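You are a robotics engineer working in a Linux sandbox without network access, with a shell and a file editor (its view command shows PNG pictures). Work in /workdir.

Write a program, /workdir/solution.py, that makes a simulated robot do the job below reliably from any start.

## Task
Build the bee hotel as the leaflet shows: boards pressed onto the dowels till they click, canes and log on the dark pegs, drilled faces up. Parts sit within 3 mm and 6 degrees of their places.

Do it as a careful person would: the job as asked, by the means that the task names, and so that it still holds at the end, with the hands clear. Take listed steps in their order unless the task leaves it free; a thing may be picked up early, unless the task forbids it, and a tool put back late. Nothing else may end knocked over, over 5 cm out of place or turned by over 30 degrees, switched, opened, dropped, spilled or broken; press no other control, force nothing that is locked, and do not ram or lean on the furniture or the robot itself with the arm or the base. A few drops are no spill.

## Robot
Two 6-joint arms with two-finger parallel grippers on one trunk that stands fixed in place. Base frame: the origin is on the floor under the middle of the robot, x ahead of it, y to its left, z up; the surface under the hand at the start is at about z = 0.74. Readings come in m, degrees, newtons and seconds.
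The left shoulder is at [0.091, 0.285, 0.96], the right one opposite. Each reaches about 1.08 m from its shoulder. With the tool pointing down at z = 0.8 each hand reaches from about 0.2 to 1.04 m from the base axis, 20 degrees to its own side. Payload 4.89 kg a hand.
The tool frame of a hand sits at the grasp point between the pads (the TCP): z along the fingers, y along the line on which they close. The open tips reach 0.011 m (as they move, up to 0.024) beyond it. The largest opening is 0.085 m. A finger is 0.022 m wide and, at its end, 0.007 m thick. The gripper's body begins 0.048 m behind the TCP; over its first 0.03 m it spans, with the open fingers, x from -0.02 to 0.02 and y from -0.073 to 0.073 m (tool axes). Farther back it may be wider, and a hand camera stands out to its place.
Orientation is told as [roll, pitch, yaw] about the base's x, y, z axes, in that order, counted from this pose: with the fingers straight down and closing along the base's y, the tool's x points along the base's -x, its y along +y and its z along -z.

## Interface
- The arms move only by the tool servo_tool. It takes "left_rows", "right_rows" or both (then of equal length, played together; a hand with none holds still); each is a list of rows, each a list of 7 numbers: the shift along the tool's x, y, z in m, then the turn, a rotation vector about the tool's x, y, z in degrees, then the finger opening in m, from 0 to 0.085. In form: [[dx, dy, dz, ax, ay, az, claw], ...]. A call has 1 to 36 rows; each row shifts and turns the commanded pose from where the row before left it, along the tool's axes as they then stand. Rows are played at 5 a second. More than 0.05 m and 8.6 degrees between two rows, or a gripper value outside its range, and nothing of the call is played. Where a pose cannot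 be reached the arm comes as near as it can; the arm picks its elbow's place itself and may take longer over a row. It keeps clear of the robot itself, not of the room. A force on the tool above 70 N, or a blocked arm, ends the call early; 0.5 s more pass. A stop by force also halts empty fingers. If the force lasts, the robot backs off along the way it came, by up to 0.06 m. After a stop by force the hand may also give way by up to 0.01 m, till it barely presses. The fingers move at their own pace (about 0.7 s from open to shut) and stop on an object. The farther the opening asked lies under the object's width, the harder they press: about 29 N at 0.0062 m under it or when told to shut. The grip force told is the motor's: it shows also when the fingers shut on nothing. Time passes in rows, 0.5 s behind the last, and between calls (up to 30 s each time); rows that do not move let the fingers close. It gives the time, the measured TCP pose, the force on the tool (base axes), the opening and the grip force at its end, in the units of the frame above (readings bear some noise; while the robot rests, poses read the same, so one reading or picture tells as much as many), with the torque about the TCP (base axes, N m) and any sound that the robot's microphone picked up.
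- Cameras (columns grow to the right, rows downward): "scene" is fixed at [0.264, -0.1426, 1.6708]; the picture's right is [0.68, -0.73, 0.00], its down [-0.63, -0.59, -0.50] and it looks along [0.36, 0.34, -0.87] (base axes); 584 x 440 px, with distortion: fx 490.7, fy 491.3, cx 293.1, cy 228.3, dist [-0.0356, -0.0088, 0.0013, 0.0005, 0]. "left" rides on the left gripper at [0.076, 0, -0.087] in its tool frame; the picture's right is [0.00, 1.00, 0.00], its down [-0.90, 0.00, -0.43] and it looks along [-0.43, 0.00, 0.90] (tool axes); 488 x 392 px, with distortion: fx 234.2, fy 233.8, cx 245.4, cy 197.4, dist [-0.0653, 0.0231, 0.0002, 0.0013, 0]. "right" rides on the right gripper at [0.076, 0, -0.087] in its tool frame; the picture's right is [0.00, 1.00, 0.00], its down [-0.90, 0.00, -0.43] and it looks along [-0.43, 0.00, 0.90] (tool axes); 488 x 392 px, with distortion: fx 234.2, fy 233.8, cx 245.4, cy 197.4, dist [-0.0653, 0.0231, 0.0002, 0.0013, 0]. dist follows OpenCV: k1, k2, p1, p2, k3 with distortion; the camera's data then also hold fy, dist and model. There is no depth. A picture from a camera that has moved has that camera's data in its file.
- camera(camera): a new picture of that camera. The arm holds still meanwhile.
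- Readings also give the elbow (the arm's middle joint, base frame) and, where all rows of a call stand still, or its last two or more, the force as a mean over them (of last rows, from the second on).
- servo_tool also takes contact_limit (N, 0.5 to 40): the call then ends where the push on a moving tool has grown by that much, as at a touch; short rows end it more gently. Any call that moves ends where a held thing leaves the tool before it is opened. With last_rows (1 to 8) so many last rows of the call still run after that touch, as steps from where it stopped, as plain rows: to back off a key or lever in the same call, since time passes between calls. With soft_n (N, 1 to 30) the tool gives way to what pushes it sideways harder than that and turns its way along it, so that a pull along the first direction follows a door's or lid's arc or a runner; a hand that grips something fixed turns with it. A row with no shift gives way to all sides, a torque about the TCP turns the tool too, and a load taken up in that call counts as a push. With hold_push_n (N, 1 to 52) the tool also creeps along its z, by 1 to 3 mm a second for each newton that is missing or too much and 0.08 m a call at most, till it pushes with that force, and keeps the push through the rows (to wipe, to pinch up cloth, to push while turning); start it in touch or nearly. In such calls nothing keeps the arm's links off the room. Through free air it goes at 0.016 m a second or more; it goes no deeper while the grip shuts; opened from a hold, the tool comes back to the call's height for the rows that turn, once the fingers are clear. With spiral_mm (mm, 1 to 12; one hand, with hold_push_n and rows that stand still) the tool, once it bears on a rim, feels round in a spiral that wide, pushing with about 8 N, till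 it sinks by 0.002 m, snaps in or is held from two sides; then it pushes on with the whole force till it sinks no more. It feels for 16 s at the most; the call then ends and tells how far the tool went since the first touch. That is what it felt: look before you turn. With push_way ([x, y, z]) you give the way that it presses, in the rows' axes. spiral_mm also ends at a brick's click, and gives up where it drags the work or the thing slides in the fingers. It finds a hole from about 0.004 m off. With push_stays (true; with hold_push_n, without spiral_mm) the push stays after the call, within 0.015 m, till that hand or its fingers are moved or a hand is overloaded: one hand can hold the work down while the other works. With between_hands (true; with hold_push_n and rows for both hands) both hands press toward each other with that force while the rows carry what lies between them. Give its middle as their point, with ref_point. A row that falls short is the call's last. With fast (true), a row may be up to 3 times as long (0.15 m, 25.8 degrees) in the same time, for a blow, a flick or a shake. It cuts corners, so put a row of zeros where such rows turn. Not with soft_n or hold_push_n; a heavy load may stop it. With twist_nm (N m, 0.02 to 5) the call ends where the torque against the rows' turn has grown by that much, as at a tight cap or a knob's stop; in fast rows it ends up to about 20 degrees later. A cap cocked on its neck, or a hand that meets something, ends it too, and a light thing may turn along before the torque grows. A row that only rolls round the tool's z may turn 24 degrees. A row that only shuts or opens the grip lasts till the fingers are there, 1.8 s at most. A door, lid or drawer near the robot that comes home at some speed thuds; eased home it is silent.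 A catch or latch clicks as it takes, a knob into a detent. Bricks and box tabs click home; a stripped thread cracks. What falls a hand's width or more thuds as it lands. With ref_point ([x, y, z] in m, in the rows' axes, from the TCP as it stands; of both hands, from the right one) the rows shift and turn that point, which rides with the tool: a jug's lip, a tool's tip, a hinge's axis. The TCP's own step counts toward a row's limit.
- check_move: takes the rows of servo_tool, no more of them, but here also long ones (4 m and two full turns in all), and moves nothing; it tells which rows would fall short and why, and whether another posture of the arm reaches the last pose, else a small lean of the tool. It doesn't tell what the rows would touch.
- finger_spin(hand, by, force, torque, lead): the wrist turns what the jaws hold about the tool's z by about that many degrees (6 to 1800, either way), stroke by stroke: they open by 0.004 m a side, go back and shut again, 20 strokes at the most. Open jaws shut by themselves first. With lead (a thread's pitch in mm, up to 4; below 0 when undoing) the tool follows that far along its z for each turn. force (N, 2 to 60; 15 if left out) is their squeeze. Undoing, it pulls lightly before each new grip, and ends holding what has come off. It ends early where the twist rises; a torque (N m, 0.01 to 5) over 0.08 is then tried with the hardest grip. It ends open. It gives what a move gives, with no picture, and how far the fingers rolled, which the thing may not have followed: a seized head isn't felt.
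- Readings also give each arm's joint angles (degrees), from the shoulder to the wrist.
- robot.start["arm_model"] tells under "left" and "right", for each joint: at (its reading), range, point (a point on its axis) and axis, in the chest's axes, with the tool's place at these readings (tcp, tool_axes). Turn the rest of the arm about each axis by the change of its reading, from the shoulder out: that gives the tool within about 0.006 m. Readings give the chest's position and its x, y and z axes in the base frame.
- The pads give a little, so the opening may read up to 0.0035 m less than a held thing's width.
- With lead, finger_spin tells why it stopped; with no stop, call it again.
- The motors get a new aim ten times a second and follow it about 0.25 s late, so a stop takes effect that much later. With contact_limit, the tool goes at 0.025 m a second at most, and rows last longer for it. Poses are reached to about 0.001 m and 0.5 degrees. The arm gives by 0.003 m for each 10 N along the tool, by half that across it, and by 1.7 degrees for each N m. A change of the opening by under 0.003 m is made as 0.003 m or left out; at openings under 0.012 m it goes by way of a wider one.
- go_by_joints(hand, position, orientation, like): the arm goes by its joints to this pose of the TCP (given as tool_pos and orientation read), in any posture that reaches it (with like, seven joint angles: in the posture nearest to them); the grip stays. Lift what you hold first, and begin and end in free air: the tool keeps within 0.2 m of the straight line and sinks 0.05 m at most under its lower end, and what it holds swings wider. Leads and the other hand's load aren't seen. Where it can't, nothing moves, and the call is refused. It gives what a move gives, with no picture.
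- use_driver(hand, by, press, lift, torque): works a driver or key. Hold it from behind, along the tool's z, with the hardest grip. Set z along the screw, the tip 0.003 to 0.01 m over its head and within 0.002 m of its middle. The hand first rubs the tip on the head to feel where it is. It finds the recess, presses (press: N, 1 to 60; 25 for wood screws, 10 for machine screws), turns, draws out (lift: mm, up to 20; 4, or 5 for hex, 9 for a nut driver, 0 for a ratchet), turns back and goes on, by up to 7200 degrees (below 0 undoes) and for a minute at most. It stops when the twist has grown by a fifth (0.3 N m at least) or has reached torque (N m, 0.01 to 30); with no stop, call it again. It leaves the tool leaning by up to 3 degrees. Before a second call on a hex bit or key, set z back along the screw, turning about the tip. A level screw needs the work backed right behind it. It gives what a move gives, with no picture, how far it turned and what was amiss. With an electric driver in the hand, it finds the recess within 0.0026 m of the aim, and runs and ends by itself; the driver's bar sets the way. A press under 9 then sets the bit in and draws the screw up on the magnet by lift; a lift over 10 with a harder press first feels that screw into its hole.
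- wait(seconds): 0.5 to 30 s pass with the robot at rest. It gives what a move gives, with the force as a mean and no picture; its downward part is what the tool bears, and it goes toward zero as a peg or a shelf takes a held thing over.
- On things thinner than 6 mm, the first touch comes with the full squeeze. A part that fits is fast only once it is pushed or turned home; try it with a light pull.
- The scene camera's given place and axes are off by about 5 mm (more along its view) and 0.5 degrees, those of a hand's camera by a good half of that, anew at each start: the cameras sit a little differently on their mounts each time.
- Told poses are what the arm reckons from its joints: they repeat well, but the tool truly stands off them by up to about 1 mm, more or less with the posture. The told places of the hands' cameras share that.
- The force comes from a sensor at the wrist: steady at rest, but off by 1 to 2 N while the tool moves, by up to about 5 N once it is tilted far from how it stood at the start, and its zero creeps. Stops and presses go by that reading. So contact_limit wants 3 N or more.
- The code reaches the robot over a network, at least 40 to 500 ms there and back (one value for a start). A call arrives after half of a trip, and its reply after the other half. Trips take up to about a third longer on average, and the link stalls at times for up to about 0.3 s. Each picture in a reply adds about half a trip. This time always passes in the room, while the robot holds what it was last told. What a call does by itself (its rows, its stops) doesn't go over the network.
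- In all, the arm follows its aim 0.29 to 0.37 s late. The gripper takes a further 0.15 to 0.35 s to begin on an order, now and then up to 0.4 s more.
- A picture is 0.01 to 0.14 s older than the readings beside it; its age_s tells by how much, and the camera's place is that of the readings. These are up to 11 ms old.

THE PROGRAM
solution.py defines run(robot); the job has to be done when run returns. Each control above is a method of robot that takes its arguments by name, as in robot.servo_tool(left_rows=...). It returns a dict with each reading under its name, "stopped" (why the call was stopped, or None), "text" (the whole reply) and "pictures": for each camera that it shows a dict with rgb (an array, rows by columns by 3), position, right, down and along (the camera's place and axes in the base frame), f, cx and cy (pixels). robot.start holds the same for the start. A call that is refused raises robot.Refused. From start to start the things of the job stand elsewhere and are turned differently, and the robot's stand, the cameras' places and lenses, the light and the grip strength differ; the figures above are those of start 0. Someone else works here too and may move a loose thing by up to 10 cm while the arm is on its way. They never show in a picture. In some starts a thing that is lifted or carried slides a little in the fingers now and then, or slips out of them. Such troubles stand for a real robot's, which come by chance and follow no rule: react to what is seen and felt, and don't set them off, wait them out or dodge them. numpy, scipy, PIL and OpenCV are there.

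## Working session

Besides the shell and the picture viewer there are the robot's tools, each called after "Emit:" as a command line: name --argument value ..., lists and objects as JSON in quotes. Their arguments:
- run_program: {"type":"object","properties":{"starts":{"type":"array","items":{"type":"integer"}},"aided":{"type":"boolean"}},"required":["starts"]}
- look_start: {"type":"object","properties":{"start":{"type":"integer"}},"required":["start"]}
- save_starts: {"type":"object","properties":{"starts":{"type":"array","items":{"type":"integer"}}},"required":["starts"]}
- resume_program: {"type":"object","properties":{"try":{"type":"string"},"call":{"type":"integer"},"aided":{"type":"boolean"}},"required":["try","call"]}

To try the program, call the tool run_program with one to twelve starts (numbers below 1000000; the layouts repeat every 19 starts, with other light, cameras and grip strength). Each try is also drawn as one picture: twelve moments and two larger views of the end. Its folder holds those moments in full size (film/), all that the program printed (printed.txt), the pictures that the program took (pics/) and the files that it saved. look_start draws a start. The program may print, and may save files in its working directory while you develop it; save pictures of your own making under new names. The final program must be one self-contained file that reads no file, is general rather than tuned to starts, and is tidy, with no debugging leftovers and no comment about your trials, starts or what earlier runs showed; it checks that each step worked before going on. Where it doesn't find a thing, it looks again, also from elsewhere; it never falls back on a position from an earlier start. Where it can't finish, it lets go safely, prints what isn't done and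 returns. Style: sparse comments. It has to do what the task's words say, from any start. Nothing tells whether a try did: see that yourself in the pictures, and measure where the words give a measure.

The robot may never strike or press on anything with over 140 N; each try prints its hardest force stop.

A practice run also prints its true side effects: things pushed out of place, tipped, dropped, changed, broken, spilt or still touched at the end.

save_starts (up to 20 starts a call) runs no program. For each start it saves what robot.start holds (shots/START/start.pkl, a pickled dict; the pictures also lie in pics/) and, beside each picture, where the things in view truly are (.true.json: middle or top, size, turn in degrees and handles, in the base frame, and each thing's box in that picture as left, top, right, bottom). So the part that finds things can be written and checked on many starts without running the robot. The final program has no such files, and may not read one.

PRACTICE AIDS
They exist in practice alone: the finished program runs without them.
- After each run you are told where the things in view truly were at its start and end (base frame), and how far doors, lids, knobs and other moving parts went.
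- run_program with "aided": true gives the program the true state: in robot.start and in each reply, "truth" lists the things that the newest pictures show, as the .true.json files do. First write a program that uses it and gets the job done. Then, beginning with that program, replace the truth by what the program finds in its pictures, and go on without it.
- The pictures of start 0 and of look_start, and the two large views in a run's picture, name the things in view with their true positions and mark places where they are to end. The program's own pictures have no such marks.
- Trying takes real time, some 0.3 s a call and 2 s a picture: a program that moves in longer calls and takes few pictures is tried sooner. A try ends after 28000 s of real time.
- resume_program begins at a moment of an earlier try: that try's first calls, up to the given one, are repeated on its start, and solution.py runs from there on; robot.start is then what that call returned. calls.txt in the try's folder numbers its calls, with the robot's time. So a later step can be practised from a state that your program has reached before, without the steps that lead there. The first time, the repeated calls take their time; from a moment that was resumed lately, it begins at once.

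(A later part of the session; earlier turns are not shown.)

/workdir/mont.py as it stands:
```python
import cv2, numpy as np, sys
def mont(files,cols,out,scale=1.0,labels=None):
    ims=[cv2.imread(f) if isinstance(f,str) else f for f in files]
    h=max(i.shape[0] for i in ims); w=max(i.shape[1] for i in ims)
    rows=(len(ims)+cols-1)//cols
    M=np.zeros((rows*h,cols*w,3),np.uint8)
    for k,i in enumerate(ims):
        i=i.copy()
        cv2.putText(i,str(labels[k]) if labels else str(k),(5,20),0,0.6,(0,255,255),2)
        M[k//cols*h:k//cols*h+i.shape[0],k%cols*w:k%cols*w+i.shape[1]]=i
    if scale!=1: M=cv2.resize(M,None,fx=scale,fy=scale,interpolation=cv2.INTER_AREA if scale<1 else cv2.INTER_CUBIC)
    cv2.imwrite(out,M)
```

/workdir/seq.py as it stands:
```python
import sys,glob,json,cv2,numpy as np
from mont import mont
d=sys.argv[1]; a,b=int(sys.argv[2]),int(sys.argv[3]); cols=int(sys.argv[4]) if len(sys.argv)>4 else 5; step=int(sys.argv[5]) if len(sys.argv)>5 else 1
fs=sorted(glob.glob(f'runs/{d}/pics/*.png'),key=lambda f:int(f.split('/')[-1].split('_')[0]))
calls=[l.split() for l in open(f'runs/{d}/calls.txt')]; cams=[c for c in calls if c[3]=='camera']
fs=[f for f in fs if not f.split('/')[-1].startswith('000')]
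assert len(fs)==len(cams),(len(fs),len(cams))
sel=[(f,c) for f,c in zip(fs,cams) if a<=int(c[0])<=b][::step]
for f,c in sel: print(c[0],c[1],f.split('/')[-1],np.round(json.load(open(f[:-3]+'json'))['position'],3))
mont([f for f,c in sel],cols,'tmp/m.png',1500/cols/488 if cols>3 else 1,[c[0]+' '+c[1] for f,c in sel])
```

```bash
cd /workdir && export OMP_NUM_THREADS=1 && sed -n 341,376p runs/049_start1041/calls.txt | tr '\n' ';'; echo; sed -n 376,391p runs/049_start1046/calls.txt | tr '\n' ';'; echo; python3 seq.py 049_start1041 338 377 6 >/dev/null; cp tmp/m.png tmp/m1.png; python3 seq.py 049_start1046 376 430 6 > /dev/null; python3 -c "
import cv2,numpy as np
cv2.imwrite('tmp/m.png',np.vstack([cv2.imread('tmp/m1.png'),cv2.imread('tmp/m.png')]))"
```

```text
341 701.9 s camera;342 703.2 s servo_tool;343 707.5 s servo_tool;344 709.2 s servo_tool;345 710.9 s servo_tool;346 715.5 s servo_tool;347 716.7 s wait;348 717.0 s camera;349 719.7 s servo_tool;350 720.9 s wait;351 721.1 s camera;352 723.6 s servo_tool;353 728.4 s servo_tool;354 729.7 s wait;355 729.9 s camera;356 732.6 s wait;357 733.7 s servo_tool;358 734.9 s servo_tool;359 736.0 s servo_tool;360 737.1 s servo_tool;361 738.2 s servo_tool;362 739.3 s servo_tool;363 740.5 s servo_tool;364 743.0 s servo_tool;365 744.8 s servo_tool;366 746.7 s servo_tool;367 748.5 s servo_tool;368 749.6 s servo_tool;369 751.9 s servo_tool;370 754.0 s servo_tool;371 755.8 s servo_tool;372 757.6 s servo_tool;373 758.8 s wait;374 759.1 s camera;375 763.2 s servo_tool;376 764.5 s wait;
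376 674.8 s camera;377 677.3 s servo_tool;378 678.4 s wait;379 678.4 s camera;380 679.4 s servo_tool;381 683.4 s servo_tool;382 684.9 s servo_tool;383 686.5 s servo_tool;384 688.6 s servo_tool;385 690.1 s servo_tool;386 691.9 s servo_tool;387 694.0 s servo_tool;388 695.1 s servo_tool;389 699.7 s servo_tool;390 700.9 s wait;391 701.0 s camera;
```

View /workdir/tmp/m.png

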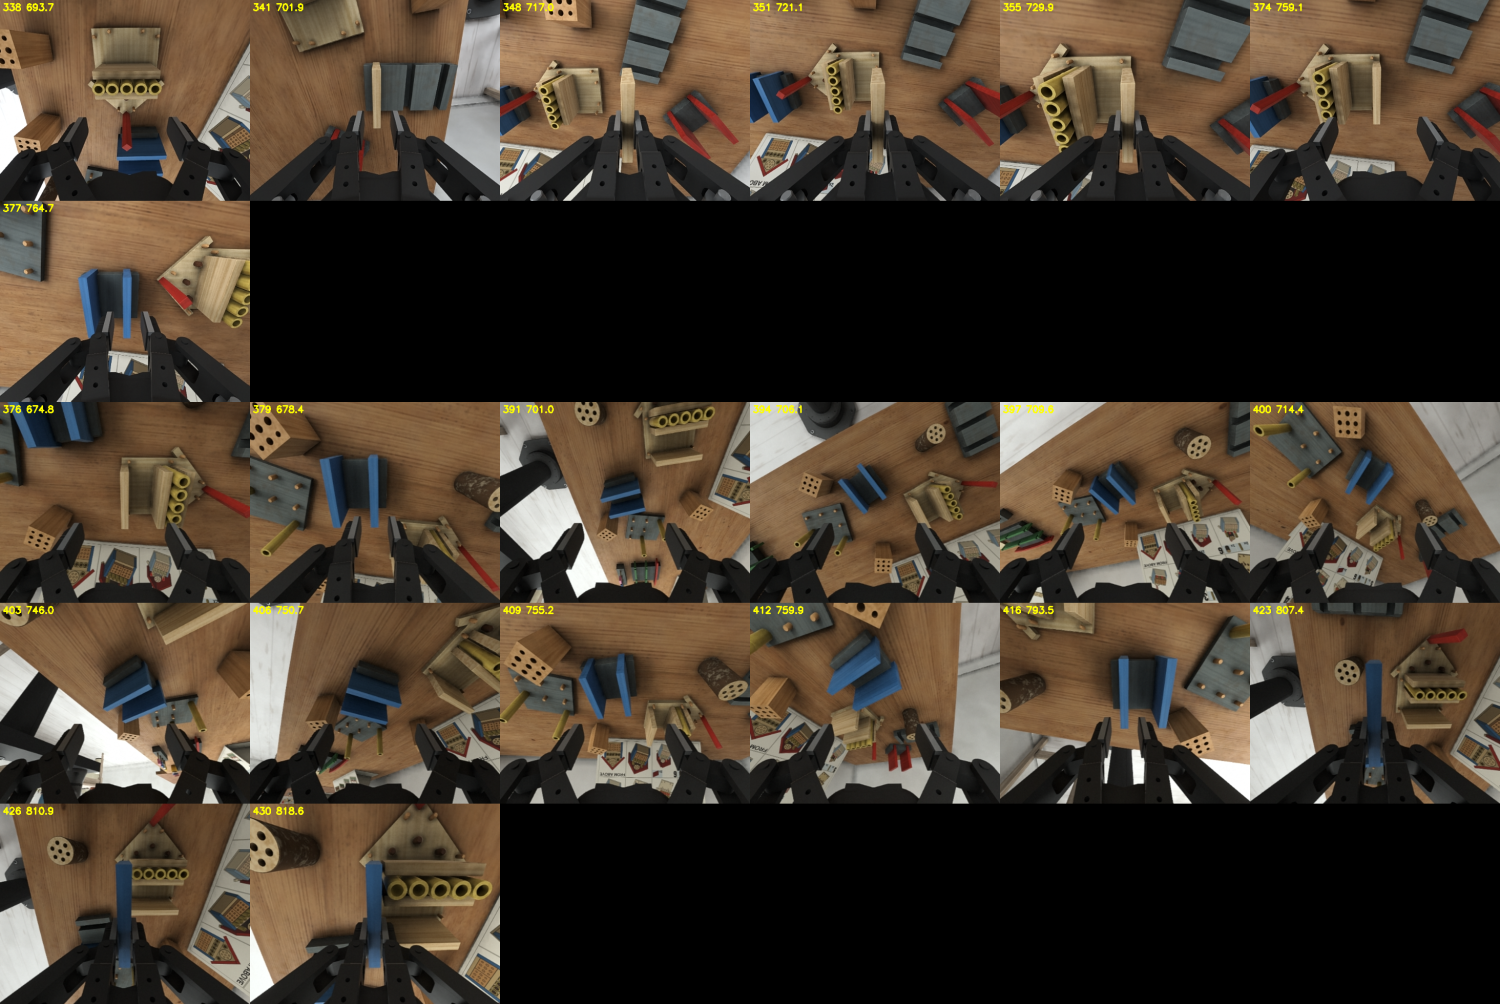

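```bash
cd /workdir && export OMP_NUM_THREADS=1 && sed -n 377,428p runs/049_start1041/calls.txt | tr '\n' ';'; echo; python3 seq.py 049_start1041 377 468 5 >/dev/null; cmp solution.py tmp/clean_049.py && echo final-unchanged
```

```text
377 764.7 s camera;378 766.0 s servo_tool;379 770.2 s servo_tool;380 772.1 s servo_tool;381 773.9 s servo_tool;382 779.9 s servo_tool;383 781.1 s wait;384 781.3 s camera;385 785.0 s servo_tool;386 786.2 s wait;387 786.5 s camera;388 788.9 s servo_tool;389 793.7 s servo_tool;390 794.9 s wait;391 795.2 s camera;392 799.2 s wait;393 800.4 s servo_tool;394 801.5 s servo_tool;395 802.6 s servo_tool;396 803.7 s servo_tool;397 804.9 s servo_tool;398 806.0 s servo_tool;399 807.1 s servo_tool;400 808.9 s servo_tool;401 827.1 s servo_tool;402 829.4 s servo_tool;403 831.4 s servo_tool;404 833.1 s servo_tool;405 834.3 s servo_tool;406 836.0 s servo_tool;407 838.4 s servo_tool;408 839.6 s wait;409 839.9 s camera;410 842.1 s servo_tool;411 843.2 s servo_tool;412 848.1 s servo_tool;413 850.2 s servo_tool;414 851.9 s servo_tool;415 856.9 s servo_tool;416 862.2 s servo_tool;417 863.5 s wait;418 863.8 s camera;419 865.1 s servo_tool;420 868.3 s servo_tool;421 870.4 s servo_tool;422 872.3 s servo_tool;423 874.0 s servo_tool;424 878.2 s check_move;425 885.6 s servo_tool;426 886.8 s wait;427 887.1 s camera;428 889.4 s servo_tool;
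final-unchanged
```

View /workdir/tmp/m.png

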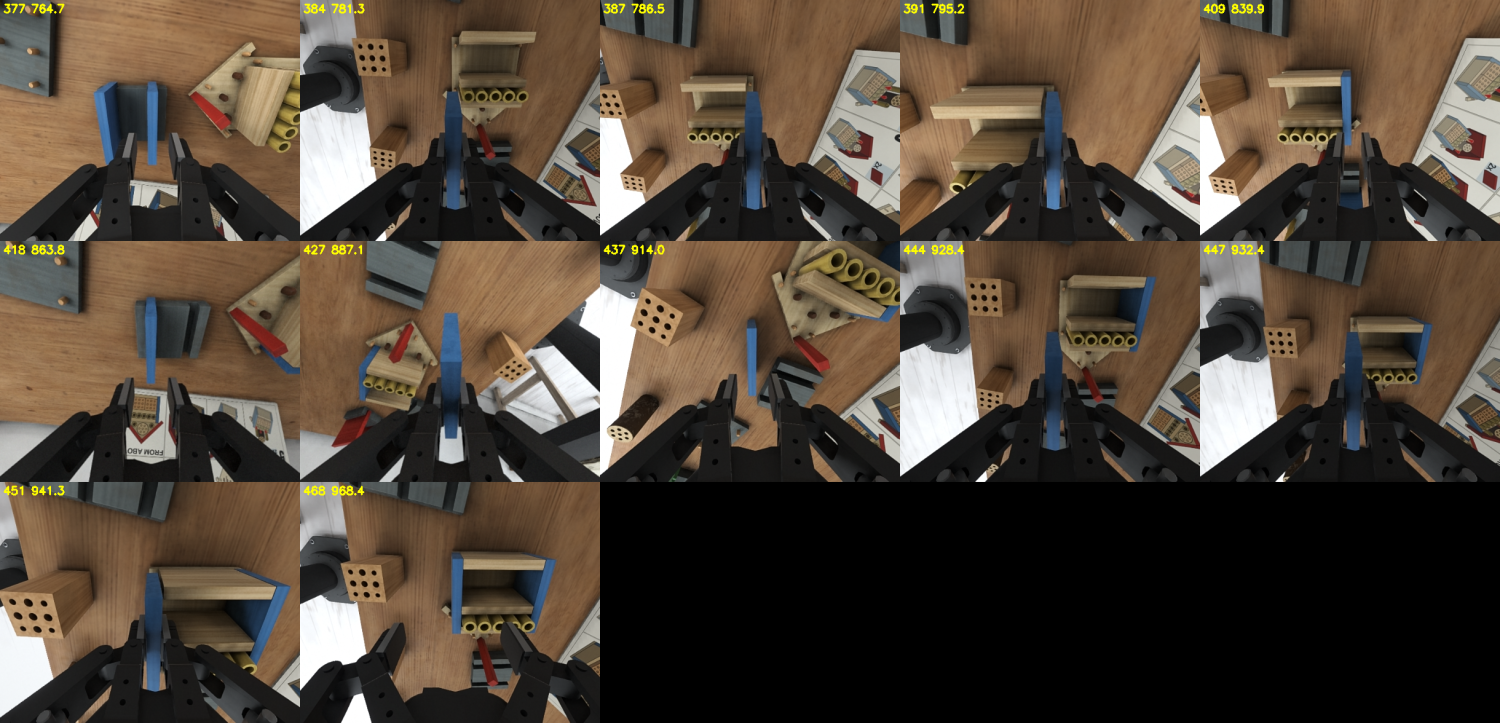

